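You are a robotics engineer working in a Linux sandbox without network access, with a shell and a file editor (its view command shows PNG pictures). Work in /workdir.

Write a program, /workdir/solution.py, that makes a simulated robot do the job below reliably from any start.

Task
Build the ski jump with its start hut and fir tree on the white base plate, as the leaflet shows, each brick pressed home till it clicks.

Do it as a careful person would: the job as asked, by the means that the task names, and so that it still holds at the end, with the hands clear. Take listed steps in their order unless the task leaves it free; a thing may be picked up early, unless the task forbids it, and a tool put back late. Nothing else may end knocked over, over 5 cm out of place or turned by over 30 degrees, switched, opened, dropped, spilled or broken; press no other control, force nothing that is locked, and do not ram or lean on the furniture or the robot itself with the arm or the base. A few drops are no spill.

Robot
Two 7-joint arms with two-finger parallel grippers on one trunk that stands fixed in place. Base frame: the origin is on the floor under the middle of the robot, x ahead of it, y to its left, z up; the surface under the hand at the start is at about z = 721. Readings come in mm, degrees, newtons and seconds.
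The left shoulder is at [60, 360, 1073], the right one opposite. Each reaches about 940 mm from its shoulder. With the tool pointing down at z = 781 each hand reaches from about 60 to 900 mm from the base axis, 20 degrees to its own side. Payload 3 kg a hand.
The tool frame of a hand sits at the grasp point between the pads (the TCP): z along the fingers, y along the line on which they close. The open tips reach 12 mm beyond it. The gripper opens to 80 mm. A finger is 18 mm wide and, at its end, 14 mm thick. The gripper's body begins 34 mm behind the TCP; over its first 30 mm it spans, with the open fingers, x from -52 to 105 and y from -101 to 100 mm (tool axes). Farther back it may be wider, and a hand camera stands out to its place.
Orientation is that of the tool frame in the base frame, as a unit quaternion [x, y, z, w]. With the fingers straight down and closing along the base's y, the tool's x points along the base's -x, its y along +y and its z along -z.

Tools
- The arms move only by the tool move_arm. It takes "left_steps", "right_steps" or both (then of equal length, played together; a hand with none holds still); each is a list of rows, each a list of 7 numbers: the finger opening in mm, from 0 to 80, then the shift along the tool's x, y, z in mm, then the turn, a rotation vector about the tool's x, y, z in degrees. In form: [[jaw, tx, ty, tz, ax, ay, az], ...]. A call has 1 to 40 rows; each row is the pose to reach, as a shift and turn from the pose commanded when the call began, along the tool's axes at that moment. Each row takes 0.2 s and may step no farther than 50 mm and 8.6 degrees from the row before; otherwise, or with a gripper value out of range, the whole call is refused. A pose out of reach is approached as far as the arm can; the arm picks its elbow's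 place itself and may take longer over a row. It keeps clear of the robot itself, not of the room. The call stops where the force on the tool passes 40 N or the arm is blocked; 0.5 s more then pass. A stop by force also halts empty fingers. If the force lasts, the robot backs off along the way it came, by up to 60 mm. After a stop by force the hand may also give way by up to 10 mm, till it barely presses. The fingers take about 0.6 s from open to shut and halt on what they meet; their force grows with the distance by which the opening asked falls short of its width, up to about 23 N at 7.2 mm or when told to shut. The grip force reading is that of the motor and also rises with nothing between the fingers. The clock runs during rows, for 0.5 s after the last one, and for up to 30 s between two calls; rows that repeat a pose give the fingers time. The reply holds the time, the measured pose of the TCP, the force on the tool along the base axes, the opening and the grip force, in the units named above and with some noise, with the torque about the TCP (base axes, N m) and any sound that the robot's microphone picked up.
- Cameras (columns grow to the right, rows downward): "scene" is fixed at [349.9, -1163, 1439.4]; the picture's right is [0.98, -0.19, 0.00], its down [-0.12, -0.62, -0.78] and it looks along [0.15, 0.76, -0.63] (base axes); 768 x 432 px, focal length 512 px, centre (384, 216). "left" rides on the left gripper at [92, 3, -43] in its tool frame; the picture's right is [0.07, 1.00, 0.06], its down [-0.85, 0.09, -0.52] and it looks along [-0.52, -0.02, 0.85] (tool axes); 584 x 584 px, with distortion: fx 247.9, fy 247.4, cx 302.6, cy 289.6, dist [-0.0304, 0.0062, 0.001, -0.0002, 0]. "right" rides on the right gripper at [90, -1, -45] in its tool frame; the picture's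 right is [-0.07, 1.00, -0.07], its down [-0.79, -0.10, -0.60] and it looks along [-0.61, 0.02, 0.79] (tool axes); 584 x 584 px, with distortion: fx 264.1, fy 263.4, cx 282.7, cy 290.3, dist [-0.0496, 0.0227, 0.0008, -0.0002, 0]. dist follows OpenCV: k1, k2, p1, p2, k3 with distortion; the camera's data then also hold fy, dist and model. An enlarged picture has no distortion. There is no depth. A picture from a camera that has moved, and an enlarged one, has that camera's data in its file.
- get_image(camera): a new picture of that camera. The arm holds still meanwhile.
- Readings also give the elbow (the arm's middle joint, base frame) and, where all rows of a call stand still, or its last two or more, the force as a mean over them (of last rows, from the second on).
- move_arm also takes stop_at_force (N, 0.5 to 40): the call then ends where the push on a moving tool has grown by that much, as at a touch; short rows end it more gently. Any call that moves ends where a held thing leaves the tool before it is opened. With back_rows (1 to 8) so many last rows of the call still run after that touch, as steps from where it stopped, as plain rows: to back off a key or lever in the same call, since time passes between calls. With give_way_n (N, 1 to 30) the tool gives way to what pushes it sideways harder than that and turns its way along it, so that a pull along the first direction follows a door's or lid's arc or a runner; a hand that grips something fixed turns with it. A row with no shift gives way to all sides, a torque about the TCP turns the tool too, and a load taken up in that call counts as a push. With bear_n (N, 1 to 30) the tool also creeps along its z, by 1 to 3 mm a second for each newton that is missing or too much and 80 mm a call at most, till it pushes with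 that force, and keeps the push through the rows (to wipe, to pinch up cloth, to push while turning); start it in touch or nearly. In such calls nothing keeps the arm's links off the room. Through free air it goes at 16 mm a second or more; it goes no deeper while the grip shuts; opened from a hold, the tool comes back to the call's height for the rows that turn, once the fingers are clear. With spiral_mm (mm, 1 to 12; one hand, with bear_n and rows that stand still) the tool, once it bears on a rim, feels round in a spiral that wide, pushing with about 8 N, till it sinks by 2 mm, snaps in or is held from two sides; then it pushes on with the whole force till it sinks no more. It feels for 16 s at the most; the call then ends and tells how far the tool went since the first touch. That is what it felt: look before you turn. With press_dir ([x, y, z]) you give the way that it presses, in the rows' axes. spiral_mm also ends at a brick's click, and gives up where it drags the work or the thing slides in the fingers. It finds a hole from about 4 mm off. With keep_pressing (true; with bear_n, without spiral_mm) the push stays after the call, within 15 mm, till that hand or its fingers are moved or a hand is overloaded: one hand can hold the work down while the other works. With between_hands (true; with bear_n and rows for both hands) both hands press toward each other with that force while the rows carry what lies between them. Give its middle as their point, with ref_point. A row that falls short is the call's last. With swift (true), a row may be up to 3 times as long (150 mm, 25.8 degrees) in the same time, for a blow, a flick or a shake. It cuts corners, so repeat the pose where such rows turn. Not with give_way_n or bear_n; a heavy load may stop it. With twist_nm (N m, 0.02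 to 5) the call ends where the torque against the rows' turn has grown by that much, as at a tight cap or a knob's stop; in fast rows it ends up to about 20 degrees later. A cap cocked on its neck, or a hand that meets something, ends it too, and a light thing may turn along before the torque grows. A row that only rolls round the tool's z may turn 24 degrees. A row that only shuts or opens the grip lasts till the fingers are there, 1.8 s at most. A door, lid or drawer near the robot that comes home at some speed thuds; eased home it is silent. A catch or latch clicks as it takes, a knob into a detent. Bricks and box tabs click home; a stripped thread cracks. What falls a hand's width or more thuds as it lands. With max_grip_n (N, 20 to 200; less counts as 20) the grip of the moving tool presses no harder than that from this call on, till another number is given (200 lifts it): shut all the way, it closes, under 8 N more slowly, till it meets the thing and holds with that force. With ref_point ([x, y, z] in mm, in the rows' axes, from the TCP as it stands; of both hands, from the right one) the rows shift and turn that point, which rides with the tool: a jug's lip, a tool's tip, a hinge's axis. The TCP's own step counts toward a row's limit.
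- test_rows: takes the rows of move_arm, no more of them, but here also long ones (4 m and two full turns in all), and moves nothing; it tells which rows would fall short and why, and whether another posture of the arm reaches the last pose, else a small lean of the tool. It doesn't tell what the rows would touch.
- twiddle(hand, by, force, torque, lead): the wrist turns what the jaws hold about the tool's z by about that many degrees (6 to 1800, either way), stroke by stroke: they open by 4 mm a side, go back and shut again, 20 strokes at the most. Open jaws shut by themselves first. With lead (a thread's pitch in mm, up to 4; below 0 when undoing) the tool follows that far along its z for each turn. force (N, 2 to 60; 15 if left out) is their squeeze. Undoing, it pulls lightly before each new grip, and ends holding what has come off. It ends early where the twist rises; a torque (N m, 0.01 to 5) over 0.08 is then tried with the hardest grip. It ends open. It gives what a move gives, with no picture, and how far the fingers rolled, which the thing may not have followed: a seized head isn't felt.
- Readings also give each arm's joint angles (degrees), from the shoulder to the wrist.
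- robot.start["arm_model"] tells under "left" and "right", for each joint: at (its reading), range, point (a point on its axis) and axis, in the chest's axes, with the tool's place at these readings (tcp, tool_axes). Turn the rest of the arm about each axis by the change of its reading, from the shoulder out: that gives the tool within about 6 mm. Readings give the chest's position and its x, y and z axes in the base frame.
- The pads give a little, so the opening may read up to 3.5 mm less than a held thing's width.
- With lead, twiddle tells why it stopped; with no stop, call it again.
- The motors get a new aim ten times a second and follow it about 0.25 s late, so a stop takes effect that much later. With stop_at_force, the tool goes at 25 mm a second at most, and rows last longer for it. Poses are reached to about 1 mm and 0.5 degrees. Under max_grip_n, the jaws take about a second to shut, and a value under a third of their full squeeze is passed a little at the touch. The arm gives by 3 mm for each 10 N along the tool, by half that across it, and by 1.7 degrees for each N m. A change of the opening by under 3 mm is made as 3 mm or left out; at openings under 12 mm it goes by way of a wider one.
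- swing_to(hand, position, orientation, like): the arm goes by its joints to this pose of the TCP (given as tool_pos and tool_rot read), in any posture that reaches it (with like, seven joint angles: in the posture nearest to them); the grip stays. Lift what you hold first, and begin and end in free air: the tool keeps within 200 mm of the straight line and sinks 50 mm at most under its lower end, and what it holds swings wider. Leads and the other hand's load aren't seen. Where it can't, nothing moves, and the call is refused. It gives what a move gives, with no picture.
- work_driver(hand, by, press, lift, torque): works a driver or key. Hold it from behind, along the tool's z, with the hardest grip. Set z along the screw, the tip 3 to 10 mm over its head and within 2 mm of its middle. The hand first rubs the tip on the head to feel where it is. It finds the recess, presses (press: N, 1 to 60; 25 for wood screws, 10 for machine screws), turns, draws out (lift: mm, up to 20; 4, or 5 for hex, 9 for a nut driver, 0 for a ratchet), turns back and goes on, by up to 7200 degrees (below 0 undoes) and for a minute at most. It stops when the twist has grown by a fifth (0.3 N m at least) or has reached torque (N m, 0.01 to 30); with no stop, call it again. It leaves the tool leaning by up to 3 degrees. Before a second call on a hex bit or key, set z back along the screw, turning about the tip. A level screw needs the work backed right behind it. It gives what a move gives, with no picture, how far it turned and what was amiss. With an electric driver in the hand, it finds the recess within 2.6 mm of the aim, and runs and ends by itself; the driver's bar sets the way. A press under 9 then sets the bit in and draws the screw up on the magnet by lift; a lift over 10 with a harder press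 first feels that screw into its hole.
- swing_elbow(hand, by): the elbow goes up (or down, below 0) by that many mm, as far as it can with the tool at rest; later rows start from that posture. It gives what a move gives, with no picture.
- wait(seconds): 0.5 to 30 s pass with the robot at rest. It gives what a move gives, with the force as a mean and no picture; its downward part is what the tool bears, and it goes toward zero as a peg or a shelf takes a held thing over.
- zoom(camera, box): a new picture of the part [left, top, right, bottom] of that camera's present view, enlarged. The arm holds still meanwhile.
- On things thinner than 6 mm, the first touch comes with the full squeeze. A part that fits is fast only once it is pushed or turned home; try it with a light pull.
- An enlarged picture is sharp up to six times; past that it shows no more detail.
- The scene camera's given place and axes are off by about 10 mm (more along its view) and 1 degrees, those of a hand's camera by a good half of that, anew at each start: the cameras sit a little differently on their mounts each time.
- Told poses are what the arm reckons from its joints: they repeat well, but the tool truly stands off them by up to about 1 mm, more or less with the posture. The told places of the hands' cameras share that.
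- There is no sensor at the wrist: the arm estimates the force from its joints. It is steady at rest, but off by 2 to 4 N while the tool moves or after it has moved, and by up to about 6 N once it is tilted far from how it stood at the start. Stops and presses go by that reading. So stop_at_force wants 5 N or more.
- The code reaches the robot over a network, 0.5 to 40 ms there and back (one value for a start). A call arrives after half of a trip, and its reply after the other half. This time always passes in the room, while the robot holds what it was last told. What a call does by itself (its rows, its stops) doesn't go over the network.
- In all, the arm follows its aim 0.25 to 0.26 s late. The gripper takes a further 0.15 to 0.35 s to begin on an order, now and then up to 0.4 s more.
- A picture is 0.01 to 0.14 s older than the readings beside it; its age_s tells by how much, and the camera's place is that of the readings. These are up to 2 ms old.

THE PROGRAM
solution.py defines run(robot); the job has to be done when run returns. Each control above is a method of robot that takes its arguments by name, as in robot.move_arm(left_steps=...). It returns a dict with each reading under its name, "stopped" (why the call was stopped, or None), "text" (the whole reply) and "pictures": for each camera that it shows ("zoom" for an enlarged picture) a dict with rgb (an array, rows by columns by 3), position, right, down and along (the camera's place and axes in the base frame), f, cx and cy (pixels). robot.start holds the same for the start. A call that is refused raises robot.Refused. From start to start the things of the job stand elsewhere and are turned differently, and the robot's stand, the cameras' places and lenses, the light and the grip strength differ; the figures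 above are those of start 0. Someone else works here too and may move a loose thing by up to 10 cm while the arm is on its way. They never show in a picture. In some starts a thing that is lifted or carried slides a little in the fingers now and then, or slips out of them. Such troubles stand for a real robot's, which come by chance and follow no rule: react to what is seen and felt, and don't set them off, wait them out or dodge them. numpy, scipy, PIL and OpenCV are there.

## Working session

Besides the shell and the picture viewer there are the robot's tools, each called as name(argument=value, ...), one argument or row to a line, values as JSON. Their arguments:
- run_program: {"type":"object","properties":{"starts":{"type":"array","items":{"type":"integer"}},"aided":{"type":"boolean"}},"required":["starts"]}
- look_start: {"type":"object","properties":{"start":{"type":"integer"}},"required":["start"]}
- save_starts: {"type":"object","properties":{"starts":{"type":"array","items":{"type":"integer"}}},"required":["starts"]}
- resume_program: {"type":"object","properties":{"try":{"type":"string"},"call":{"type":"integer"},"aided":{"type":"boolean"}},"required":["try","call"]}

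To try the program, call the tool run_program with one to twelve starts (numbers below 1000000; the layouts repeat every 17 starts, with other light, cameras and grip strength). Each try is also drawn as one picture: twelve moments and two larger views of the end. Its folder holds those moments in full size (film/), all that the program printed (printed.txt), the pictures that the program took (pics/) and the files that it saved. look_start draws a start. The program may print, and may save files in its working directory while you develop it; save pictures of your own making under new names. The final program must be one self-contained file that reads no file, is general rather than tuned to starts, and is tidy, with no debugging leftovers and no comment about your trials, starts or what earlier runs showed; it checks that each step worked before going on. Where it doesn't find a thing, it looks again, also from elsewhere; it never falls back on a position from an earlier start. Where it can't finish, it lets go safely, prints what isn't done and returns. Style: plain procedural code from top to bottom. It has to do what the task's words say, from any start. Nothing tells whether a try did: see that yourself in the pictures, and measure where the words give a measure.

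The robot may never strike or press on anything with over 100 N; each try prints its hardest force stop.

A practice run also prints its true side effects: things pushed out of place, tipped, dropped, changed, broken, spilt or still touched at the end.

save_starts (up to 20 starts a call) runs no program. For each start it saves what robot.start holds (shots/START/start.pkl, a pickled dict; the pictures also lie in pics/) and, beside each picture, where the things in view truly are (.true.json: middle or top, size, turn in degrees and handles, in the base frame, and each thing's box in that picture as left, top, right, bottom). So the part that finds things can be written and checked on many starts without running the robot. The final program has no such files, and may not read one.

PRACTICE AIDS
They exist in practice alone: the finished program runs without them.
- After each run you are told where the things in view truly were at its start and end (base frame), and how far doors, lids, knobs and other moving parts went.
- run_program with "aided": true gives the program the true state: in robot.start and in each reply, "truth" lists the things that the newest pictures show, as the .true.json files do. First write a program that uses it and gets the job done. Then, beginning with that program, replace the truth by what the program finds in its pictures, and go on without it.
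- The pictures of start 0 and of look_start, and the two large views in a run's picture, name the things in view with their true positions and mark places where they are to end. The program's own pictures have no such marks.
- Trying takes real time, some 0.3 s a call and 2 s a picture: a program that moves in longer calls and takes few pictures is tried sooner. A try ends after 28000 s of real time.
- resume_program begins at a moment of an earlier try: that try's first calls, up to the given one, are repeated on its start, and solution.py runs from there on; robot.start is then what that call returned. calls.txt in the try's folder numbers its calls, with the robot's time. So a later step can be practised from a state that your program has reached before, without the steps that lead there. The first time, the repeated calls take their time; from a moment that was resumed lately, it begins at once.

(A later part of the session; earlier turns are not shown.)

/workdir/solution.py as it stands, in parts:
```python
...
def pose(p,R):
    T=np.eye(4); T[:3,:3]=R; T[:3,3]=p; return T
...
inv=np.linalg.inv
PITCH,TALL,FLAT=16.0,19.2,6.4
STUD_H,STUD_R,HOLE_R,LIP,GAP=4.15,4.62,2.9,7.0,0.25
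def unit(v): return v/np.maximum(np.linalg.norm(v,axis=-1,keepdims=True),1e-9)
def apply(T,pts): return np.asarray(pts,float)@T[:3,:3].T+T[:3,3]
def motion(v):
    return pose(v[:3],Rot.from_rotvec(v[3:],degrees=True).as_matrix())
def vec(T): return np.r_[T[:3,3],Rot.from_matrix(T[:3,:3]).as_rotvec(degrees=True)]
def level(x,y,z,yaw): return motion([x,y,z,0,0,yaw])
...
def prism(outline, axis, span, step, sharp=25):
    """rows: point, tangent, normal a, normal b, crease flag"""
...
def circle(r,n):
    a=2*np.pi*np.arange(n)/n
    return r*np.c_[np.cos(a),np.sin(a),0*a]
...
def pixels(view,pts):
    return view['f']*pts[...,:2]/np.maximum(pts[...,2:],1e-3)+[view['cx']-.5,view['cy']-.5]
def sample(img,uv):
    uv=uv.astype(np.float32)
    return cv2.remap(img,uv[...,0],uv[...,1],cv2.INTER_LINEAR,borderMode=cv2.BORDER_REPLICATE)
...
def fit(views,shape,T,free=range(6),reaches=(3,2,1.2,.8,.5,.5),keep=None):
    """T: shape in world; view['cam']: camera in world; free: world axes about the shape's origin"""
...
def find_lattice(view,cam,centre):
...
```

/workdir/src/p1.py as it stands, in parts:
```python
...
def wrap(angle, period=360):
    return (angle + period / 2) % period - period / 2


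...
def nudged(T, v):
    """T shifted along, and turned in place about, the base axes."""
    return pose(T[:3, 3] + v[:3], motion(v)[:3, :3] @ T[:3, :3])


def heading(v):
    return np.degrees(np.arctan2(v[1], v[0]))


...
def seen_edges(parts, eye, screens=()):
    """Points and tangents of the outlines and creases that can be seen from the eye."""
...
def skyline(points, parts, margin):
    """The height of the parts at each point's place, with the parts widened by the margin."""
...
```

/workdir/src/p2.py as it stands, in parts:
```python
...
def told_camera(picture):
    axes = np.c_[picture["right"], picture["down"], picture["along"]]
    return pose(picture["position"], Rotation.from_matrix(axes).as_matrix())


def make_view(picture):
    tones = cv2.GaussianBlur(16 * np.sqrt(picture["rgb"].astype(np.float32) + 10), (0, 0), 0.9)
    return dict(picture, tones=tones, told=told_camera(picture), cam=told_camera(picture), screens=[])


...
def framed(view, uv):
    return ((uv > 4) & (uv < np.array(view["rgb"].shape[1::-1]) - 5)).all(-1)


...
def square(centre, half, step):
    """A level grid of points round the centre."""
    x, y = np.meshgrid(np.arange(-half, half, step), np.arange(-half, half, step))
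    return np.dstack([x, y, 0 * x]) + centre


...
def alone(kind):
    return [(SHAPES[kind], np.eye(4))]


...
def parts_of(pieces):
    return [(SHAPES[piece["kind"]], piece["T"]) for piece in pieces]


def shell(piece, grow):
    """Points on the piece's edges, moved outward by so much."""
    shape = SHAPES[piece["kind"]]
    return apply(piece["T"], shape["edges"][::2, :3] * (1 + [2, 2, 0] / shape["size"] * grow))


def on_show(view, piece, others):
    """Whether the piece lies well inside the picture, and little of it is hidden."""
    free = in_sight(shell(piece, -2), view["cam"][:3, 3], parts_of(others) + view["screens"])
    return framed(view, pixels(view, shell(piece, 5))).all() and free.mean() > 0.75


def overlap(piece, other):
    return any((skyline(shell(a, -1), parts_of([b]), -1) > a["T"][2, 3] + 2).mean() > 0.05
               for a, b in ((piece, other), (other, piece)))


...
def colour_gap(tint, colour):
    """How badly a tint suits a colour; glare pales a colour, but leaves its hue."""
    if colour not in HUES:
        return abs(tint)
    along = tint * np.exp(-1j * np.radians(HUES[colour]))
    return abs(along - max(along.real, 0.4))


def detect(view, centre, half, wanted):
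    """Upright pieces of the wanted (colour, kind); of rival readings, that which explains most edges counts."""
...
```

```bash
cd /workdir && cat > src/p3.py <<'EOF'

# ---------------------------------------------------------------- the hand and its way

def hand_pose(position, side, tilt=0):
    """Fingers down, the camera toward the heading `side`; a tilt above 0 raises the camera."""
    return level(*position, side) @ motion([0, 0, 0, 180, 0, 0]) @ motion([0, 0, 0, 0, tilt, 0])


def side_of(T):
    return heading(T[:, 1]) + 90


def twist_of(T):
    """About how far the wrist's last joint is from the middle of its range."""
    return wrap(side_of(T) - heading(T[:3, 3] - SHOULDER) - 225)


def strain_of(T):
    """0 for an easy pose of the hand, up to 1 at the end of the arm's reach or twist."""
    out, axis = T[:3, 3] - SHOULDER, T[:3, 2]
    stretch = norm(out - 207 * axis - 88 * unit(out - (out @ axis) * axis))
    return max(0, (stretch - 685) / 30, (abs(twist_of(T)) - 125) / 35)


def measured(reply, hand="right"):
    return pose(reply[hand + "_tool_pos"], Rotation.from_quat(reply[hand + "_tool_rot"]).as_matrix())


def hand_shape(jaw):
    """What the hand hides from its own camera, with a margin."""
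    outline = np.array([[0, -2, 14], [0, 16, 14], [0, 30, -25], [0, 30, -36], [0, -2, -36]]) + Y * jaw / 2
    fingers = [prism(outline * [1, way, 1], X, -12, 12, 50)[1] for way in (1, -1)]
    return dict(solids=[*fingers, box([-26, -104, -100], [26, 104, -31])])


def lattice(xs, ys, zs):
    return np.array(np.meshgrid(xs, ys, zs)).reshape(3, -1).T


def hand_points(job, jaw, held=None):
    """Points all over the hand, its camera, the wrist and a held piece, in the tool's frame."""
    finger = lattice(np.linspace(-9, 9, 5), np.linspace(0, 14, 4), np.linspace(-34, TIP, 8))
    finger[:, 1] = jaw / 2 + finger[:, 1] * np.interp(finger[:, 2], [-25, TIP], [26 / 14, 1])
    body = lattice(np.linspace(-24, 24, 5), np.linspace(-102, 102, 19), [-34])
    camera = apply(job["mount"], lattice([-15, 0, 15], [-15, 0, 15], [-28, -14, 0]))
    wrist = [radius * circle(24) - Z * back for radius, back in ((50, 95), (95, 125), (95, 200))]
    points = [finger, finger * [1, -1, 1], body, body * [1.5, 1, 2.5], camera, *wrist]
    return np.vstack(points + ([shell(held, 0)] if held else []))


def clearance(points, T, parts, margin):
    """The least height of the hand's points, at the pose T, over the widened parts."""
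    points = apply(T, points)
    return (points[:, 2] - skyline(points, parts, margin)).min()


def model_parts(job):
    return [(shape, job["plate"] @ at) for shape, at in job["model"]]


def obstacles(job, spare=None):
    return job["easel"] + model_parts(job) + parts_of(piece for piece in job["loose"] if piece is not spare)


def rows_for(start, poses, jaw, stride, turn=7.5):
    rows, last = [], start
    for T in poses:
        change = np.r_[T[:3, 3] - last[:3, 3], vec(T @ inv(last))[3:]]
        n = int(max(norm(change[:3]) / stride, norm(change[3:]) / turn) * 0.999) + 1
        rows += [[float(jaw), *vec(inv(start) @ nudged(last, change * (k + 1) / n)).tolist()] for k in range(n)]
        last = T
    return rows


def move(job, poses, jaw=None, stride=40, hold=0, **options):
    """Moves the right hand straight through the poses; False if it was stopped."""
    job["jaw"] = job["jaw"] if jaw is None else min(jaw, 80)
    rows = rows_for(job["aim"], poses, job["jaw"], stride)
    path = [job["aim"] @ motion(row[1:]) for row in rows + rows[-1:] * hold]
    for k in range(0, len(path), 40):
        reply = job["robot"].move_arm(right_steps=rows_for(job["aim"], path[k:k + 40], job["jaw"], 49, 8.5), **options)
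        job.update(reply=reply, tool=measured(reply), force=np.array(reply["right_wrist_force"]))
        job["aim"] = job["tool"] if reply["stopped"] else path[k:k + 40][-1]
        if "heard" in reply: print("   heard", reply["heard"])  #D
        if reply["stopped"]:
            print("   STOP", reply["clock"], reply["stopped"], job["tool"][:3, 3], job["force"])  #D
            return False
    return True


def raised(T, by):
    return level(z=by) @ T


def route(job, goal, jaw):
    """Poses that lead up, over everything on the table, and down to the goal, within the wrist's range."""
    ends = job["tool"], goal
    sides = [heading(T[:3, 3] - SHOULDER) + 225 + twist_of(T) for T in ends]
    leans = [vec(inv(hand_pose(T[:3, 3], side)) @ T) for T, side in zip(ends, sides)]
    shift = goal[:3, 3] - ends[0][:3, 3]
    n = int(max(norm(shift) / 39, np.hypot(sides[1] - sides[0], norm(leans[1] - leans[0])) / 7.3)) + 1
    path = [hand_pose(ends[0][:3, 3] + t * shift, sides[0] + t * (sides[1] - sides[0]))
            @ motion(leans[0] + t * (leans[1] - leans[0])) for t in np.linspace(0, 1, n + 1)]
    points = np.vstack([hand_points(job, jaw, job["held"]), hand_points(job, job["reply"]["right_opening"])])
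    tall = job["easel"] + model_parts(job)
    floor = max(T[2, 3] + max(10 - clearance(points, T, tall, 10), job["table"] + 52 - apply(T, points)[:, 2].min())
                for T in path)
    return [raised(T, max(0, floor - T[2, 3])) for T in path] + [goal]


def can_reach(job, goal):
    path = route(job, goal, 40)
    rows = rows_for(job["aim"], path[:-2:2] + path[-2:], job["jaw"], 400, 60)
    return "right hand would fall short" not in job["robot"].test_rows(right_steps=rows)


def travel(job, goal, jaw=None):
    job["aim"] = job["tool"]
    path = route(job, goal, job["reply"]["right_opening"] if jaw is None else jaw)
    if path[0][2, 3] > job["tool"][2, 3] + 5 and not move(job, path[:1], stride=25):
        return False
    return move(job, path[1:], jaw, hold=2) and norm(job["tool"][:3, 3] - goal[:3, 3]) < 5


def look(job, points=None):
    """An undistorted picture from the hand, enlarged on the points."""
    size = job["lens"]["rgb"].shape[0]
    middle, half = np.full(2, size / 2), size / 2
    if points is not None:
        uv = np.clip(pixels(dict(job["lens"], cam=job["tool"] @ job["mount"] @ job["fix"]), points), 0, size)
        half = np.clip(0.52 * np.ptp(uv, axis=0).max(), size / 12, size / 2)
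        middle = np.clip((uv.min(0) + uv.max(0)) / 2, half, size - half)
    frame = np.clip(np.r_[middle - half, middle + half], 0, size).round().tolist()
    reply = job["robot"].zoom(camera="right", box=frame)
    view = make_view(reply["pictures"]["zoom"])
    view["truth"] = reply.get("truth")  #D
    view["tool"] = view["told"] @ inv(job["mount"])
    view["screens"] = [(hand_shape(job["reply"]["right_opening"]), view["tool"])]
    view["cam"] = view["told"] @ job["fix"]
    return view

EOF
cat > src/p4.py <<'EOF'

# ---------------------------------------------------------------- finding things

CARD_UP = np.array([0, 0.5, 0.866])
CARD_FOOT = 5.5 * Z
CARD = dict(edges=prism([CARD_FOOT + across * X + up * CARD_UP for across, up in
                         ((-210, 0), (210, 0), (210, 300), (-210, 300))], np.cross(X, CARD_UP), -0.1, 0, 6)[0], solids=[])
EASEL = dict(solids=[prism([[0, -12, 0], [0, 175, 0], [0, 175, 272], [0, 145, 272]], X, -220, 220, 500)[1]],
             size=np.array([440, 350, 272]))


def paper_in(view):
    """How white each place in the picture is, from 0 to 1, with print and stud holes left out."""
    lit = cv2.morphologyEx(cv2.GaussianBlur(view["rgb"].astype(np.float32), (0, 0), 1), cv2.MORPH_CLOSE, np.ones((9, 9)))
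    return np.clip((lit.min(2) / (lit.max(2) + 1) - 0.66) / 0.12, 0, 1) * np.clip((lit.min(2) - 80) / 50, 0, 1)


def plate_guesses(view, height):
    """Places where the view shows a bright patch of the plate's size, the best first."""
    grid = square(np.r_[SHOULDER[:2] + [500, 0], height], 600, 5)
    uv = pixels(view, grid)
    bright = sample(view["rgb"].min(2).astype(np.float32) * paper_in(view), uv)
    merit = (ndimage.uniform_filter(bright, 22) - ndimage.uniform_filter(bright, 50)) * framed(view, uv)
    peaks = (merit == ndimage.maximum_filter(merit, 30)) & (merit > 10)
    return grid[peaks][np.argsort(-merit[peaks])[:4]]


def find_plate(job):
    """Looks over the table from several high places till the bare plate is seen."""
    for x, y, side in ((420, -380, 195), (380, -200, 215), (450, -520, 170), (600, -350, 180)):
        travel(job, hand_pose([x, y, SHOULDER[2]], side), 80)
        for guess in plate_guesses(look(job), job["table"] + 10):
            T = find_lattice(look(job, guess + 160 * circle(8)), guess)
            if T is not None:
                job.update(plate=level(*T[:3, 3], heading(T[:, 0])), table=T[2, 3], model=alone("base plate"))
                return True
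    return False


def card_in(job, view):
    """The leaflet's pose behind the plate, as a white sheet with the table round its foot, and a score."""
    paper = cv2.GaussianBlur(paper_in(view), (0, 0), 3) - 0.5
    inner = [a * X + b * CARD_UP for a in np.linspace(-195, 195, 7) for b in np.linspace(20, 285, 5)]
    outer = [a * X - 15 * CARD_UP for a in np.linspace(-195, 195, 7)]
    outer += [a * X + b * CARD_UP for a in (-230, 230) for b in (0, 30, 80, 130)]
    weights = np.r_[np.full(len(inner), 1 / len(inner)), np.full(len(outer), -1 / len(outer))]
    grid, guesses = square(job["plate"][:3, 3], 500, 12).reshape(-1, 3), []
    for yaw in range(-180, 180, 3):
        back = level(yaw=yaw)[:3, 1]
        feet = grid[(unit(grid * [1, 1, 0]) @ back > 0.1) & ((grid - job["plate"][:3, 3]) @ back > 40)]
        if len(feet):
            uv = pixels(view, feet[:, None] + apply(level(yaw=yaw), inner + outer))
            merit = (sample(paper, uv) * framed(view, uv)) @ weights
            guesses.append((merit.max(), level(*feet[merit.argmax()], yaw)))
    guesses = sorted(guesses, key=lambda guess: -guess[0])[:4]
    fits = [fit([view], [(CARD, np.eye(4))], T @ level(x, y), UPRIGHT, (12, 8, 5, 3, 2))[:2]
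            for _, T in guesses for x in (-15, 0, 15) for y in (-8, 4)]
    return max(fits, key=lambda result: result[1])


def find_leaflet(job):
    """Finds the leaflet's stand, to keep clear of it and to build the model the way round that it shows."""
    middle = job["plate"][:3, 3]
    best = None, 0
    for turn in (35, 0, 65):
        side = heading(middle - SHOULDER) + 180 + turn
        travel(job, hand_pose(np.r_[apply(level(*middle, side), 170 * X)[:2], SHOULDER[2]], side, -20), 80)
        best = max(best, card_in(job, look(job)), key=lambda result: result[1])
        print("leaflet", vec(best[0]) if best[1] else None, best[1])  #D
        if best[1] > 0.5:
            break
    if best[1] < 0.2:
        return False
    job["easel"] = [(EASEL, best[0])]
    if len(job["model"]) == 1 and best[0][:, 1] @ job["plate"][:, 1] < 0:
        job["plate"] = job["plate"] @ level(yaw=180)
    return True


def calibrate(job):
    """Finds where the camera truly sits on the hand, from views of the plate that must all agree."""
    sights, mounts = [], []
    x = np.r_[np.zeros(6), job["plate"][:3, 3], heading(job["plate"][:, 0])]

    def disagreement(x):
        errors = [vec(inv(level(*x[6:])) @ told @ motion(x[:6]) @ seen) * [1, 1, 1, 3, 3, 3] for told, seen in sights]
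        return np.concatenate([*errors, 0.005 * x[:6]])

    stations = [(180, 0, 0), (270, 0, -50), (270, -20, 0), (270, 25, 0), (270, 0, 50), (350, 0, 0),
                (320, 15, 20), (230, -15, 0), (200, 20, -20)]
    for side, tilt, across in stations:
        T = job["plate"] @ hand_pose([0, 0, 0], side, tilt)
        T[:3, 3] += job["plate"][:3, 3] - apply(T @ job["mount"] @ job["fix"], [across, -45, 215])
        travel(job, raised(T, max(0, 20 - clearance(hand_points(job, 80), T, job["easel"], 20))), 80)
        view = look(job, apply(job["plate"], lattice([-115, 115], [-85, 85], [10])))
        mounts.append(vec(inv(job["tool"] @ job["mount"]) @ view["told"]))
        T = find_lattice(view, job["plate"][:3, 3] + 10 * Z)
        print("cal", None if T is None else vec(T))  #D
        if T is not None:
            T = T @ level(yaw=0 if T[:, 0] @ job["plate"][:, 0] > 0 else 180)
            sights.append((view["told"], inv(view["cam"]) @ T))
            x = least_squares(disagreement, x, loss="soft_l1", f_scale=0.5).x
            job.update(fix=motion(x[:6]), plate=level(*x[6:]), table=x[8])
            if (abs(disagreement(x)[:-6]).reshape(-1, 6).max(1) < 1.5).sum() >= 6:
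                job["mount"] = job["mount"] @ motion(np.mean(mounts, axis=0))
                print("calibrated", x, abs(disagreement(x)[:-6]).reshape(-1, 6).max(1), np.std(mounts, axis=0))  #D
                return True
    return False


def parts_left(job):
    return [step[:2] for step in STEPS[len(job["model"]) - 1:]]


def scan(job, view, centre, half):
    """Brings the list of loose pieces up to date with what the view shows near the centre."""
    fixed = job["easel"] + [(shape, raised(T, 1)) for shape, T in model_parts(job)]
    view = dict(view, screens=view["screens"] + fixed)
    for old in list(job["loose"]):
        if on_show(view, old, [piece for piece in job["loose"] if piece is not old]):
            if fit([view], alone(old["kind"]), old["T"], UPRIGHT)[1] < 0.42:
                print("   gone", old["kind"], old["T"][:2, 3])  #D
                forget(job, old)
    for new in detect(view, np.r_[centre[:2], job["table"]], half + 40, parts_left(job)):
        rivals = [old for old in job["loose"] if overlap(new, old)]
        twins = [old for old in rivals if old["kind"] == new["kind"] and norm(old["T"] - new["T"], axis=0)[3] < 6]
        if twins:
            old, yaw = twins[0], heading(twins[0]["T"][:, 0])
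            yaw += wrap(heading(new["T"][:, 0]) - yaw, SHAPES[new["kind"]]["period"])
            old.update(T=level(*new["T"][:3, 3], yaw), weight=max(old["weight"], new["weight"]))
            old["tints"].append(new["tint"])
        elif all(new["weight"] > old["weight"] for old in rivals):
            for old in rivals:
                forget(job, old)
            job["loose"].append(dict(new, tints=[new["tint"]]))
            print("   new", new["kind"], vec(new["T"])[[0, 1, 5]].round(), round(new["score"], 2), round(np.angle(new["tint"], 1)), round(abs(new["tint"]), 2), [old["kind"] for old in rivals])  #D


def forget(job, piece):
    job["loose"] = [other for other in job["loose"] if other is not piece]


def matches(job, colour, kind):
    """The loose pieces that are of this colour, when all of their kind share out the colours still needed."""
    colours = [c for c, k in parts_left(job) if k == kind]
    pieces = [piece for piece in job["loose"] if piece["kind"] == kind]
    gaps = np.array([[colour_gap(np.mean(piece["tints"]), c) - 0.001 * piece["weight"] for piece in pieces]
                     for c in colours])
    return [pieces[k] for i, k in zip(*linear_sum_assignment(gaps)) if colours[i] == colour and gaps[i, k] < 0.2]


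def missing(job):
    left = parts_left(job)
    return [part for part in sorted(set(left)) if len(matches(job, *part)) < left.count(part)]


def search(job, near, kinds, views):
    """Looks down on the table, from the given places outward, till no piece of these kinds is missing."""
    grid = square(np.r_[job["plate"][:2, 3], job["table"]], 800, 20)
    spots = grid.reshape(-1, 3)
    unseen = 1.0 * (abs(norm(spots[:, :2] - SHOULDER[:2], axis=1) - 590) < 380) * (spots[:, 0] > 150)
    unseen[skyline(spots, job["easel"], 0) > 0] = 0
    for count in range(views):
        if not any(kind in kinds for _, kind in missing(job)):
            return
        leads = near or [job["plate"][:3, 3]] + [piece["T"][:3, 3] for piece in job["loose"]]
        likely = unseen * sum(np.exp(-norm((spots - lead)[:, :2], axis=1) / 70) for lead in leads)
        spot = spots[ndimage.uniform_filter(likely.reshape(grid.shape[:2]), 11).argmax()]
        out = (spot - SHOULDER) * [1, 1, 0]
        stand = SHOULDER * [1, 1, 0] + unit(out) * np.clip(norm(out) - 50, 320, 740) + Z * (job["table"] + 320)
        travel(job, hand_pose(stand, heading(out) + 180 + 25 * (count % 3)), 80)
        view = look(job, spot + 175 * circle(8))
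        print("search", spot)  #D
        scan(job, view, spot, 170)
        covered = framed(view, pixels(view, spots[:, None] + 45 * circle(4) + 15 * Z)).all(1)
        unseen[covered & (abs(spots - spot).max(1) < 190)] *= 0.03
        unseen[abs(spots - spot).max(1) < 110] *= 0.5


def locate_model(job, view, screens=()):
    """The pose of the plate, with what is built on it, as this view shows it; None if it isn't there."""
    for reaches in ((2, 1.2, 0.8), (6, 4, 3, 2, 1.2, 0.8)):
        T = fit([view], job["model"], job["plate"], (0, 1, 2, 5), reaches, screens)[0]
        T, score, n = fit([view], job["model"], T, ANY, (0.8, 0.5, 0.4), screens)
        print("   model", vec(inv(job["plate"]) @ T), round(score, 2), n)  #D
        if score > 0.38:
            job["plate"] = level(*T[:3, 3], heading(T[:, 0]))
            return T
    return None

EOF
cat > src/p5.py <<'EOF'

# ---------------------------------------------------------------- taking a piece

def seat_of(step):
    """A step's piece as it is to sit, in the plate's frame."""
    _, _, i, j, plates, yaw = step
    return level(PITCH * (i - 6), PITCH * (j - 4), FLAT * (plates + 1), yaw)


def building_grips(job, step):
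    """The grips with which a piece can be set in: (cost, tool in the piece's frame, width)."""
    shape, seat = SHAPES[step[1]], job["plate"] @ seat_of(step)
    height, grips = shape["size"][2], []
    tips = [2.8] if shape["form"] == "tile" else [1.4] if height < TALL else [0.36 * height, 0.62 * height]
    for side in (0, 90, 180, 270):
        length, width = shape["size"][[1, 0] if side % 180 else [0, 1]]
        if width < 20 or (shape["form"] == "slope" and side % 180):
            continue
        cam = raised(seat, 26) @ hand_pose([0, 0, TIP + tips[0]], side) @ job["mount"] @ job["fix"]
        seen = seen_edges(model_parts(job), cam[:3, 3])[:, :3]
        seen = seen[framed(job["lens"], pixels(dict(job["lens"], cam=cam), seen))]
        for tip in tips:
            for shift in (0, length / 8, -length / 8):
                G = level(yaw=side) @ hand_pose([shift, 0, TIP + tip], 0)
                points = hand_points(job, width + 8)
                slack = STUD_H - tip + 0.5 if shape["form"] == "tile" else -1
                if clearance(points, seat @ G, obstacles(job), 2) > -slack and strain_of(seat @ G) < 1:
                    cost = 1500 / (len(seen) + 1) + strain_of(seat @ G) + abs(shift) / 4 + (tip - tips[0]) / 4
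                    grips.append((cost + width / 100, G, width))
    return grips


def room_for(job, piece, T, width):
    """A safe opening for the hand at T round this piece, and a cost for how tight it is; None if there is none."""
    for spare, margin, cost in ((14, 5, 0), (10, 2.5, 0.3), (6, 1.5, 0.8)):
        if width + spare <= 80 and clearance(hand_points(job, width + spare), T, obstacles(job, piece), margin) > margin / 2:
            return width + spare, cost
    return None


def direct_grasps(job, piece, at, grips):
    """Ways to take the piece, lying at the pose `at`, in one of the building grips; the best first."""
    grasps = []
    for turn in range(0, 360, SHAPES[piece["kind"]]["period"]):
        for cost, G, width in grips:
            T = at @ level(yaw=turn) @ G
            room = strain_of(T) < 1 and room_for(job, piece, T, width)
            if room:
                cost += room[1] + strain_of(T) + abs(twist_of(T) - 60) / 400
                grasps.append(dict(piece=piece, G=level(yaw=turn) @ G, held=inv(G), width=width, jaw=room[0], cost=cost))
    return sorted(grasps, key=lambda grasp: grasp["cost"])


def rough_grasps(job, piece):
    """Ways to get hold of a piece at all, also aslant and askew; the best first."""
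    shape, grasps = SHAPES[piece["kind"]], []
    for side in range(0, 360, 15):
        skew = abs(wrap(side, 90))
        length, width = shape["size"][[0, 1] if abs(wrap(side, 180)) < 45 else [1, 0]]
        span = width / np.cos(np.radians(skew)) + 30 * np.tan(np.radians(skew))
        for tilt in (0, 15, 25, 35, 45, -12) if skew < 45 else ():
            for shift in (0, length / 2 - 9, 9 - length / 2):
                G = hand_pose(apply(level(yaw=side - wrap(side, 90)), shift * X), side, tilt) @ level(z=-8)
                G = raised(G, 1.5 + shape["size"][2] // 30 * 12 - apply(G, lattice([-9, 9], [0], [TIP]))[:, 2].min())
                T = piece["T"] @ G
                room = strain_of(T) < 1 and room_for(job, piece, T, span)
                if room:
                    cost = room[1] + strain_of(T) + abs(tilt) / 40 + skew / 15 + abs(shift) / 30
                    cost += shape["form"] == "slope" and abs(wrap(side, 180)) > 45
                    grasps.append(dict(piece=piece, G=G, held=inv(G), width=width, jaw=room[0], cost=cost))
    return sorted(grasps, key=lambda grasp: grasp["cost"])


def first_reachable(job, grasps):
    return next((grasp for grasp in grasps[:12] if can_reach(job, grasp["piece"]["T"] @ grasp["G"])), None)


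def let_go(job):
    """Takes the load off the hand, opens it a little and lifts it off."""
    move(job, [job["tool"]])
    move(job, [job["aim"]], job["reply"]["right_opening"] + 9, hold=1)
    job["held"] = None
    move(job, [raised(job["aim"], 30)], stride=15)


def take(job, grasp):
    """Looks at the piece from close by, grips it and lifts it; False if it has moved or isn't held."""
    piece, before = grasp["piece"], grasp["piece"]["T"]
    T = before @ grasp["G"]
    lowest = apply(T, hand_points(job, grasp["jaw"]))[:, 2].min()
    print("  take", piece["kind"], vec(before)[[0, 1, 5]], "twist", round(twist_of(T)), "cost", round(grasp["cost"], 2), "jaw", grasp["jaw"], "G", vec(grasp["G"] @ motion([0, 0, 0, 180, 0, 0])))  #D
    if not travel(job, raised(T, job["table"] + 56 - lowest), grasp["jaw"]):
        return False
    view = look(job, before[:3, 3] + 75 * circle(8) + 15 * Z)
    scan(job, view, before[:3, 3], 75)
    at, score, _ = fit([view], alone(piece["kind"]), piece["T"], (0, 1, 2, 5), screens=obstacles(job, piece))
    print("   seen", vec(inv(before) @ at)[[0, 1, 2, 5]], round(score, 2))  #D
    T = raised(at, np.clip(at[2, 3] - before[2, 3], -0.8, 0.8) + before[2, 3] - at[2, 3]) @ grasp["G"]
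    if score < 0.45:
        forget(job, piece)
        return False
    if norm(vec(inv(before) @ at)) > 8 or clearance(hand_points(job, grasp["jaw"]), T, obstacles(job, piece), 0.5) < 0:
        return False
    job["aim"] = job["tool"]
    above = raised(T, job["tool"][2, 3] - T[2, 3] - 4)
    if not move(job, [above, raised(T, 3), raised(T, 1), T], stride=5, hold=1, stop_at_force=8):
        move(job, [above])
        return False
    print("   down", vec(inv(T) @ job["tool"]), job["force"])  #D
    move(job, [T], 0, hold=1)
    print("   shut", job["reply"]["right_opening"], job["reply"]["right_grasp_force"], job["force"])  #D
    if job["reply"]["right_opening"] < grasp["width"] - 5:
        move(job, [T], grasp["jaw"])
        move(job, [above])
        return False
    forget(job, piece)
    job["held"] = dict(piece, T=grasp["held"])
    return move(job, [raised(T, 8), raised(T, 56)], stride=25) and holding(job)


def holding(job):
    return job["reply"]["right_opening"] > 8


def free_spots(job, near):
    """Open places on the table, among the things that were seen on it; the best first."""
    spots = square(np.r_[job["plate"][:2, 3], job["table"]], 500, 15).reshape(-1, 3)
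    spots = spots[[cv2.pointPolygonTest(job["ground"], (spot[0], spot[1]), True) > 15 for spot in spots]]
    spots = spots[abs(norm(spots[:, :2] - SHOULDER[:2], axis=1) - 550) < 190]
    room = sum(skyline(spots, obstacles(job), margin) < 0 for margin in range(20, 75, 5))
    merit, best = room - norm(spots - near, axis=1) / 150, []
    for k in np.argsort(-merit):
        if room[k] and len(best) < 10 and all(norm(spots[k] - other) > 35 for other in best):
            best.append(spots[k])
    return best


def put_down(job, grips=()):
    """Sets the held piece on an open place, if possible so that it can be taken in one of the grips."""
    held, opening = job["held"], job["reply"]["right_opening"]
    points = hand_points(job, opening + 10, held)
    choices = []
    for spot in free_spots(job, job["tool"][:3, 3]):
        for yaw in range(0, 360, 30):
            at = level(*spot, yaw)
            T = at @ inv(held["T"])
            if strain_of(T) < 0.8 and clearance(points, T, obstacles(job), 6) > 3:
                onward = min([grasp["cost"] for grasp in direct_grasps(job, held, at, grips)] + [9])
                choices.append((onward + abs(twist_of(T) - twist_of(job["tool"])) / 500, T, at))
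        if choices and (not grips or min(choice[0] for choice in choices) < min(grip[0] for grip in grips) + 1):
            break
    for _, T, at in sorted(choices, key=lambda choice: choice[0])[:8]:
        if can_reach(job, T):
            print("  put down", vec(at))  #D
            if not travel(job, raised(T, 52)):
                return False
            job["aim"] = job["tool"]
            move(job, [raised(T, height) for height in (4, 2.5, 1.5, 0.5)], stride=5, stop_at_force=6)
            let_go(job)
            job["loose"].append(dict(held, T=at))
            return True
    return False


def fetch(job, step):
    """Gets the step's piece into the hand in a building grip, or does one thing that leads there."""
    colour, kind = step[:2]
    grips = building_grips(job, step)
    pieces = matches(job, colour, kind)
    grasps = [grasp for piece in pieces for grasp in direct_grasps(job, piece, piece["T"], grips)]
    grasp = first_reachable(job, sorted(grasps, key=lambda grasp: grasp["cost"]))
    if grasp:
        job["trail"] = [grasp["piece"]["T"][:3, 3]]
        return take(job, grasp)
    for piece in sorted(job["loose"], key=lambda other: min(norm(other["T"][:3, 3] - p["T"][:3, 3]) for p in pieces))[:5]:
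        grasp = first_reachable(job, rough_grasps(job, piece))
        if grasp:
            job["trail"] = [piece["T"][:3, 3]]
            if take(job, grasp):
                put_down(job, grips if piece["kind"] == kind else ())
            break
    return False

EOF
cat > src/p6.py <<'EOF'

# ---------------------------------------------------------------- setting a piece in

def plate_outline(job):
    return apply(job["plate"], lattice([-100, 0, 100], [-68, 0, 68], [10]))


def find_in_hand(job):
    """Measures how the piece lies in the fingers; False if it isn't seen there."""
    held = job["held"]
    view = look(job, apply(job["tool"], np.vstack([shell(held, 7) + rise * Z for rise in (-5, 5)])))
    fits = []
    for slide in ([0, 0, 0], [0, 5, 0], [5, 0, 0], [-5, 0, 0], [0, 2, 12], [0, 2, -12], [0, -4, 0]):
        guess = view["tool"] @ motion([slide[0], 0, slide[1], 0, slide[2], 0]) @ held["T"]
        guess = fit([view], alone(held["kind"]), guess, ANY, (3, 2, 1.2, 0.8))[0]
        fits.append(fit([view], alone(held["kind"]), guess, ANY, (0.8, 0.5, 0.4)))
        if fits[-1][1] > 0.65:
            break
    T, score, _ = max(fits, key=lambda result: result[1])
    print("   in hand", vec(inv(view["tool"] @ held["T"]) @ T), round(score, 2), len(fits))  #D
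    if score > 0.4:
        held["T"] = inv(view["tool"]) @ T
    return score > 0.4


def miss_of(job, T):
    """How far the hand is off the pose T, along and about the base axes."""
    return np.r_[job["tool"][:3, 3] - T[:3, 3], vec(job["tool"] @ inv(T))[3:]]


def steer(job, T, height):
    """One step to so high over T, which also corrects the hand's present miss."""
    goal = nudged(job["aim"], -0.8 * miss_of(job, T) * [1, 1, 0, 1, 1, 1])
    return move(job, [raised(goal, T[2, 3] + height - goal[2, 3])], stride=8)


def press(job, T, most, lowest=-20):
    """Pushes down toward T, free of side load, till a click or that force. Tells whether it clicked."""
    rest = job["force"]
    while job["force"][2] - rest[2] < most and job["force"][2] < 35 and job["aim"][2, 3] - T[2, 3] > lowest + 0.1:
        load = job["force"] - rest
        deeper = min(2, (min(most + 2, 38 - rest[2]) - load[2]) / 3, job["aim"][2, 3] - T[2, 3] - lowest)
        moved = move(job, [level(*load[:2] / 8, -deeper) @ job["aim"]])
        print("    press", round(job["aim"][2, 3] - T[2, 3], 1), miss_of(job, T), job["force"] - rest)  #D
        if "click" in job["reply"].get("heard", ""):
            return True
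        if not moved:
            break
    return False


def set_in(job, step):
    """Brings the held piece over its studs and presses it on. Tells whether it was left there."""
    shape, held, seat = SHAPES[step[1]], job["held"], seat_of(step)
    studs = round(np.prod(shape["size"][:2]) / PITCH ** 2)
    around = apply(seat, circle(4) * (shape["size"] / 2 + 3))
    beside = skyline(around, job["model"], 0) > seat[2, 3] + STUD_H + 1
    away = -2 * job["plate"][:3, :3] @ seat[:3, :3] @ (beside @ circle(4))
    for attempt, offset in enumerate([0 * X, 0 * X, *(0.7 * circle(4)), *(1.2 * circle(6))]):
        hover = raised(job["plate"] @ seat @ inv(held["T"]), 28)
        if not (move(job, [hover], stride=12, hold=2) if attempt else travel(job, hover)) or not holding(job):
            return False
        if not find_in_hand(job):
            return False
        view = look(job, np.vstack([plate_outline(job), apply(job["plate"], around)]))
        plate = locate_model(job, view, [(shape, view["tool"] @ held["T"])])
        if plate is None:
            return False
        T = plate @ level(*offset) @ seat @ inv(held["T"])
        slack = clearance(hand_points(job, job["reply"]["right_opening"] + 2), T, model_parts(job), 0)
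        print("   slack", round(slack, 1), "side", round(wrap(side_of(inv(plate) @ T))), "twist", round(twist_of(T)), job["reply"]["right_joint angles"])  #D
        job["aim"] = job["tool"]
        move(job, [level(*away[:2], 26) @ T, level(*away[:2], 8) @ T, raised(T, 6.5)], stride=8, hold=1)
        for height in (5.5, 4.8):
            print("    steer", miss_of(job, T), job["force"])  #D
            steer(job, T, height)
        print("    steer", miss_of(job, T), job["force"])  #D
        clicked = press(job, T, 8 + 4.5 * studs, -20 if slack > 0.3 else 0.3 - slack)
        if clicked or miss_of(job, T)[2] < 3.2:
            let_go(job)
            job["clicked"] = clicked
            return True
        move(job, [job["tool"], raised(job["tool"], 3)])
    return False


def press_home(job, step):
    """Presses on a piece's top with the shut fingers. Tells whether it clicked."""
    shape, seat = SHAPES[step[1]], job["plate"] @ seat_of(step)
    points, choices = hand_points(job, 0), []
    middle = shape["studs"].mean(0) if len(shape["studs"]) else shape["size"] * Z
    for side in (0, 90, 180, 270):
        for shift in (0, 3, -3):
            T = seat @ level(*middle, side) @ hand_pose([shift, 0, TIP], 0)
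            if strain_of(T) < 1 and clearance(points, T, obstacles(job), 1) > 0.5:
                choices.append((abs(shift) + abs(twist_of(T) - twist_of(job["tool"])) / 90, T))
    if not choices:
        return False
    T = min(choices, key=lambda choice: choice[0])[1]
    if not travel(job, raised(T, 25), 0):
        return False
    job["aim"] = job["tool"]
    move(job, [raised(T, 5)], stride=5, hold=1, stop_at_force=8)
    clicked = press(job, T, 34)
    move(job, [job["tool"], raised(job["tool"], 25)], stride=15)
    move(job, [job["aim"]], 60, hold=1)
    return clicked


def seated(job, step):
    """How a piece stands off its seat, as (x, y, z) of its worst corner; None if it isn't seen there."""
    shape, seat = SHAPES[step[1]], seat_of(step)
    corners = lattice([-0.5, 0.5], [-0.5, 0.5], [0, 1]) * shape["size"]
    view = look(job, np.vstack([plate_outline(job), apply(job["plate"] @ seat, 1.3 * corners)]))
    plate = locate_model(job, view, [(shape, job["plate"] @ seat)])
    if plate is None:
        return None
    T, score, _ = max((fit([view], alone(step[1]), plate @ raised(seat, rise), ANY, (1.5, 1, 0.6, 0.5), model_parts(job))
                       for rise in (0.3, 3)), key=lambda result: result[1])
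    print("   seated", vec(inv(plate @ seat) @ T), round(score, 2))  #D
    return abs(apply(inv(plate @ seat) @ T, corners) - corners).max(0) if score > 0.4 else None


def build_step(job, step):
    colour, kind = step[:2]
    for _ in range(10):
        search(job, job["trail"], [kind], 16)
        if not matches(job, colour, kind):
            return False
        if fetch(job, step) and set_in(job, step):
            for _ in range(3):
                off = seated(job, step)
                if off is not None and off[2] < 1.2 and job["clicked"]:
                    job["model"].append((SHAPES[kind], seat_of(step)))
                    return True
                job["clicked"] |= press_home(job, step)
            return False
        if job["held"] and not (holding(job) and put_down(job)):
            return False
    return False


def run(robot):
    start = robot.start
    job = dict(robot=robot, reply=start, tool=measured(start), aim=measured(start), jaw=80, held=None,
               lens=start["pictures"]["right"], fix=np.eye(4), table=721.0, model=[], easel=[], loose=[], trail=[])
    job["mount"] = inv(job["tool"]) @ told_camera(job["lens"])

    left = measured(start, "left")
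    park = [raised(left, max(0, SHOULDER[2] - left[2, 3])), hand_pose([400, -SHOULDER[1], SHOULDER[2]], 180)]
    robot.move_arm(left_steps=rows_for(left, park, 80, 45))

    if not (find_plate(job) and find_leaflet(job) and calibrate(job) and find_leaflet(job)):
        print("Nothing is built: the base plate or the leaflet wasn't found.")
        return
    search(job, [], KINDS, 24)
    print("missing", missing(job), len(job["loose"]), job["reply"]["clock"])  #D
    seen = [piece["T"][:3, 3] for piece in job["loose"]] + [*plate_outline(job), job["easel"][0][1][:3, 3]]
    job["ground"] = cv2.convexHull(np.float32(seen)[:, :2].copy())
    for step in STEPS:
        print("STEP", step, job["reply"]["clock"])  #D
        if not build_step(job, step):
            print("Not built:", ", ".join(" ".join(part) for part in parts_left(job)))
            break
    move(job, [raised(job["tool"], 120)])
EOF
cat > dev/mk.sh <<'EOF'
#!/bin/bash
cd /workdir
cat src/p[0-9].py > solution.py
if [ "$1" = final ]; then sed -i '/#D$/d' solution.py; else cat dev/tail.py >> solution.py; fi
python -m pyflakes solution.py 2>/dev/null; python -m py_compile solution.py; wc -l solution.py
EOF
chmod +x dev/mk.sh
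cat > dev/tail.py <<'EOF'

np.set_printoptions(suppress=True, precision=2, linewidth=200)
_run = run
def run(robot):
    import traceback
    try:
        _run(robot)
    except Exception:
        print(traceback.format_exc())
    print(' ' * 2500)
EOF
dev/mk.sh
```

```text
1121 solution.py
```

run_program(
  starts=[0],
  aided=true,
)

```text
start 0: the program ran to its end; ended at 240 s after 125 calls; force stops 0; side effects: none; picture: runs/015_start0/film.png
truly, at the start (base frame, mm): white base plate middle [567.0, -448.0, 727.0], turned 130.0 degrees; grey two-by-four brick middle [541.0, -629.0, 733.0], turned 136.0 degrees; grey two-by-two brick middle [401.0, -418.0, 733.0], turned 82.0 degrees; blue two-by-three sloped brick middle [388.0, -249.0, 733.0], turned -58.0 degrees; red two-by-four brick middle [648.0, -668.0, 733.0], turned -125.0 degrees; blue two-by-three sloped brick middle [702.0, -613.0, 733.0], turned 59.0 degrees; grey two-by-two brick middle [586.0, -704.0, 733.0], turned 142.0 degrees; blue two-by-three sloped brick middle [782.0, -771.0, 733.0], turned -55.0 degrees; blue one-by-two building tile middle [349.0, -337.0, 724.0], turned -86.0 degrees; orange two-by-two sloped brick middle [519.0, -551.0, 733.0], turned 93.0 degrees; yellow three-by-four building plate middle [796.0, -636.0, 727.0], turned 25.0 degrees; red one-by-two window frame middle [641.0, -577.0, 743.0], turned -51.0 degrees; red one-by-two window frame middle [435.0, -138.0, 743.0], turned 139.0 degrees; black two-by-four building plate middle [282.0, -148.0, 727.0], turned -54.0 degrees; brown two-by-two brick middle [484.0, -265.0, 733.0], turned -61.0 degrees; red two-by-two sloped brick middle [527.0, -307.0, 733.0], turned 92.0 degrees
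truly, at the end (base frame, mm): white base plate middle [567.0, -449.0, 727.0], turned 130.0 degrees; blue two-by-three sloped brick middle [782.0, -771.0, 733.0], turned -55.0 degrees; yellow three-by-four building plate middle [796.0, -636.0, 727.0], turned 25.0 degrees; red one-by-two window frame middle [435.0, -138.0, 743.0], turned 139.0 degrees; brown two-by-two brick middle [484.0, -265.0, 733.0], turned -61.0 degrees; red two-by-two sloped brick middle [527.0, -307.0, 733.0], turned 92.0 degrees; red two-by-two sloped brick middle [434.0, -65.0, 733.0], turned -71.0 degrees; green four-by-four building plate middle [732.0, -523.0, 727.0], turned -45.0 degrees; green two-by-two brick middle [547.0, -157.0, 733.0], turned 133.0 degrees
```

```bash
cd /workdir && cut -c1-190 runs/015_start0/printed.txt | grep -v '^ *$' | sed 's/  */ /g' | head -230
```

```text
leaflet [ 726.04 -305.92 737.14 0. 0. -72.95] 0.597400665679529
cal [ 563.44 -439.62 736.67 0.03 -0.2 129.85]
cal [ 559.52 -451.22 736.94 -0.02 -0.27 129.85]
cal [ 557.83 -455.85 732.74 -1.04 -6.08 -33.74]
cal [ 567.13 -447.04 721.32 0.03 -0.13 129.92]
cal [ 567.41 -447.42 721.1 0.06 0.2 129.84]
cal [ 567.45 -447.62 720.99 -0.01 0.05 129.92]
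calibrated [ -2.42 -2.61 17.34 -0.08 -0.06 -0.19 567.27 -447.37 721.11 -50.07] [0.19 0.59 0.3 0.32 0.35 0.19] [0.12 0.27 0.17 0.05 0.03 0.03]
leaflet [ 745.78 -301.48 721.11 0. 0. -72.35] 0.8419884271676822
search [ 567.27 -447.37 721.11]
 new 2x2 slope [ 527. -307. 92.] 0.88 -10 0.89 []
 new window [ 641. -576. 130.] 0.78 -9 0.69 []
 new 2x2 slope [ 520. -549. 93.] 0.73 16 0.69 []
search [ 587.27 -647.37 721.11]
 new 4x4 plate [ 733. -522. 45.] 0.74 115 0.74 []
 new 2x4 brick [ 542. -628. 136.] 0.81 16 0.07 []
 new 2x4 brick [ 649. -667. 55.] 0.8 -13 0.79 []
 new round brick [ 587. -703. 52.] 0.61 19 0.06 []
 new 2x3 slope [ 703. -612. 60.] 0.82 -147 0.84 []
search [ 807.27 -607.37 721.11]
 new 3x4 plate [ 797. -635. 25.] 0.85 36 0.81 []
search [ 527.27 -247.37 721.11]
 new 2x3 slope [ 388. -248. -58.] 0.86 -142 0.6 []
 new 2x2 brick [ 484. -264. 29.] 0.82 10 0.61 []
 new window [ 436. -137. 138.] 0.87 -8 0.88 []
 new 2x2 brick [ 547. -156. 43.] 0.79 100 0.41 []
search [ 367.27 -187.37 721.11]
 new round brick [ 335. -141. 66.] 0.8 111 0.63 []
 new 2x4 plate [ 282. -148. 126.] 0.75 24 0.08 []
 new 2x2 slope [434. -64. -71.] 0.81 -11 0.68 []
 new tile [ 349. -337. 94.] 0.69 -136 0.76 []
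search [ 347.27 -447.37 721.11]
 new round brick [ 401. -417. 82.] 0.56 21 0.08 []
search [487.27 12.63 721.11]
search [ 367.27 -667.37 721.11]
search [ 767.27 -827.37 721.11]
 new 2x3 slope [ 783. -770. -55.] 0.85 -147 0.78 []
search [267.27 -67.37 721.11]
search [ 667.27 -387.37 721.11]
search [ 527.27 -867.37 721.11]
search [ 667.27 -107.37 721.11]
 new round brick [ 547. -156. 43.] 0.66 113 0.54 ['2x2 brick']
search [ 907.27 -547.37 721.11]
search [307.27 172.63 721.11]
search [ 267.27 -567.37 721.11]
search [627.27 152.63 721.11]
search [ 847.27 -727.37 721.11]
search [ 687.27 -1027.37 721.11]
search [ 287.27 -867.37 721.11]
search [ 327.27 -327.37 721.11]
search [ 927.27 -267.37 721.11]
search [867.27 -7.37 721.11]
search [ 647.27 -607.37 721.11]
missing [('green', '2x2 brick'), ('grey', '2x2 brick')] 19 139.3
STEP ('grey', '2x4 brick', 2, 2, 0, 0) 139.3
 take 2x4 brick [ 542.28 -627.53 136.15] twist 120 cost 1.04 jaw 45.5 G [ 0. 0. 19.01 -0. -0. 180. ]
 seen [-0.15 0.53 0.12 0.01] 0.85
 down [ 0.52 0.72 -0.56 -0.02 0.26 0.06] [-0.3 1.1 0.3]
 shut 31.0 23.1 [0. 0.9 0.3]
 in hand [ 0.78 -0.04 -0.64 -0.06 -0.56 0.08] 0.88 1
 model [-0.41 -0.21 0.11 -0.03 -0.04 -0.03] 0.8 898
 slack 3.3 side 180 twist -88 [-112.3, -54.8, 115.2, 138.7, 81.1, 48.6, -9.9]
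 steer [ 0.22 -0.17 6.85 -0.12 0.06 -0.39] [ 0. 1.4 -0.6]
 steer [ 0.12 0.03 5.85 -0.12 0.06 -0.39] [ 0. 1.5 -0.3]
 steer [ 0.02 0.03 4.75 -0.12 0.05 0.13] [-0.8 1.6 0.3]
 press 2.8 [ 0.32 0.03 3.05 -0.12 0.05 0.28] [0.2 0.1 1.4]
 press 0.8 [ 0.32 0.03 3.05 -0.12 0.05 0.13] [-0.8 0.7 6.2]
 press -1.2 [ 0.22 0.03 2.95 -0.21 -0.15 0.28] [ 1.2 0.2 10.5]
 press -3.2 [ 0.32 0.03 2.75 -0.12 0.05 0.13] [-2.9 1.9 16.4]
 press -5.2 [ 0.32 0.03 2.55 -0.21 -0.15 0.28] [-1.2 1.7 21.2]
 press -7.2 [ 0.22 -0.17 0.05 -0.21 -0.15 0.13] [-0.7 -1.2 18.8]
 heard click
 press -9.2 [ 0.22 -0.27 -0.45 -0.11 -0.2 0.13] [-1.8 1.4 23.3]
 model [ 0.3 -0.33 -0.37 -0.04 0.04 -0.33] 0.73 1664
 seated [ 0.54 0.04 -0.26 0.08 -0.41 0.08] 0.83
STEP ('grey', '2x2 brick', 5, 2, 0, 0) 168.8
search [ 546.77 -627.63 721.11]
search [ 466.77 -487.63 721.11]
search [ 686.77 -747.63 721.11]
search [ 366.77 -707.63 721.11]
search [ 706.77 -447.63 721.11]
search [ 506.77 -907.63 721.11]
search [ 266.77 -527.63 721.11]
search [ 866.77 -687.63 721.11]
search [ 446.77 -267.63 721.11]
search [ 286.77 -887.63 721.11]
search [ 766.77 -907.63 721.11]
search [ 606.77 -247.63 721.11]
search [ 926.77 -447.63 721.11]
search [ 346.77 -327.63 721.11]
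search [ 266.77 -687.63 721.11]
search [ 406.77 -1107.63 721.11]
Not built: grey 2x2 brick, red 2x4 brick, blue 2x3 slope, grey 2x2 brick, blue 2x3 slope, blue tile, blue 2x3 slope, yellow 3x4 plate, orange 2x2 slope, red window, red window, brown 2x2 bri
```

View /workdir/runs/015_start0/film.png

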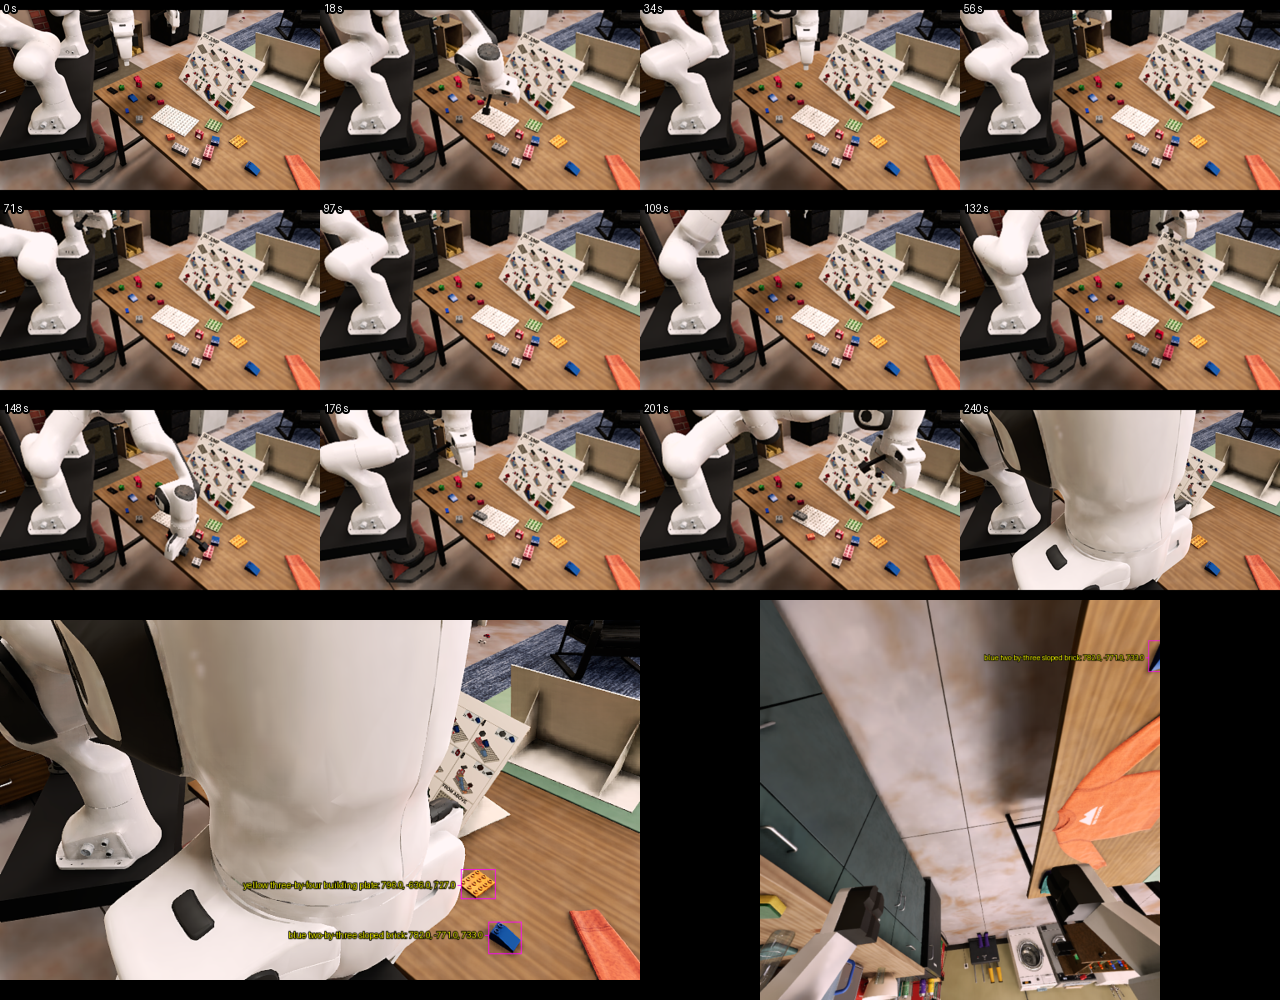

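```bash
cd /workdir && head -12 runs/015_start0/calls.txt | cut -c1-250; ls runs/015_start0
```

```text
1 3.9 s move_arm
2 5.6 s move_arm
3 5.6 s zoom
4 5.7 s zoom
5 7.8 s move_arm
6 7.8 s zoom
7 12.1 s move_arm
8 12.1 s zoom
9 16.0 s move_arm
10 16.1 s zoom
11 18.2 s move_arm
12 18.2 s zoom
calls.txt
film
film.png
pics
printed.txt
solution.py
```

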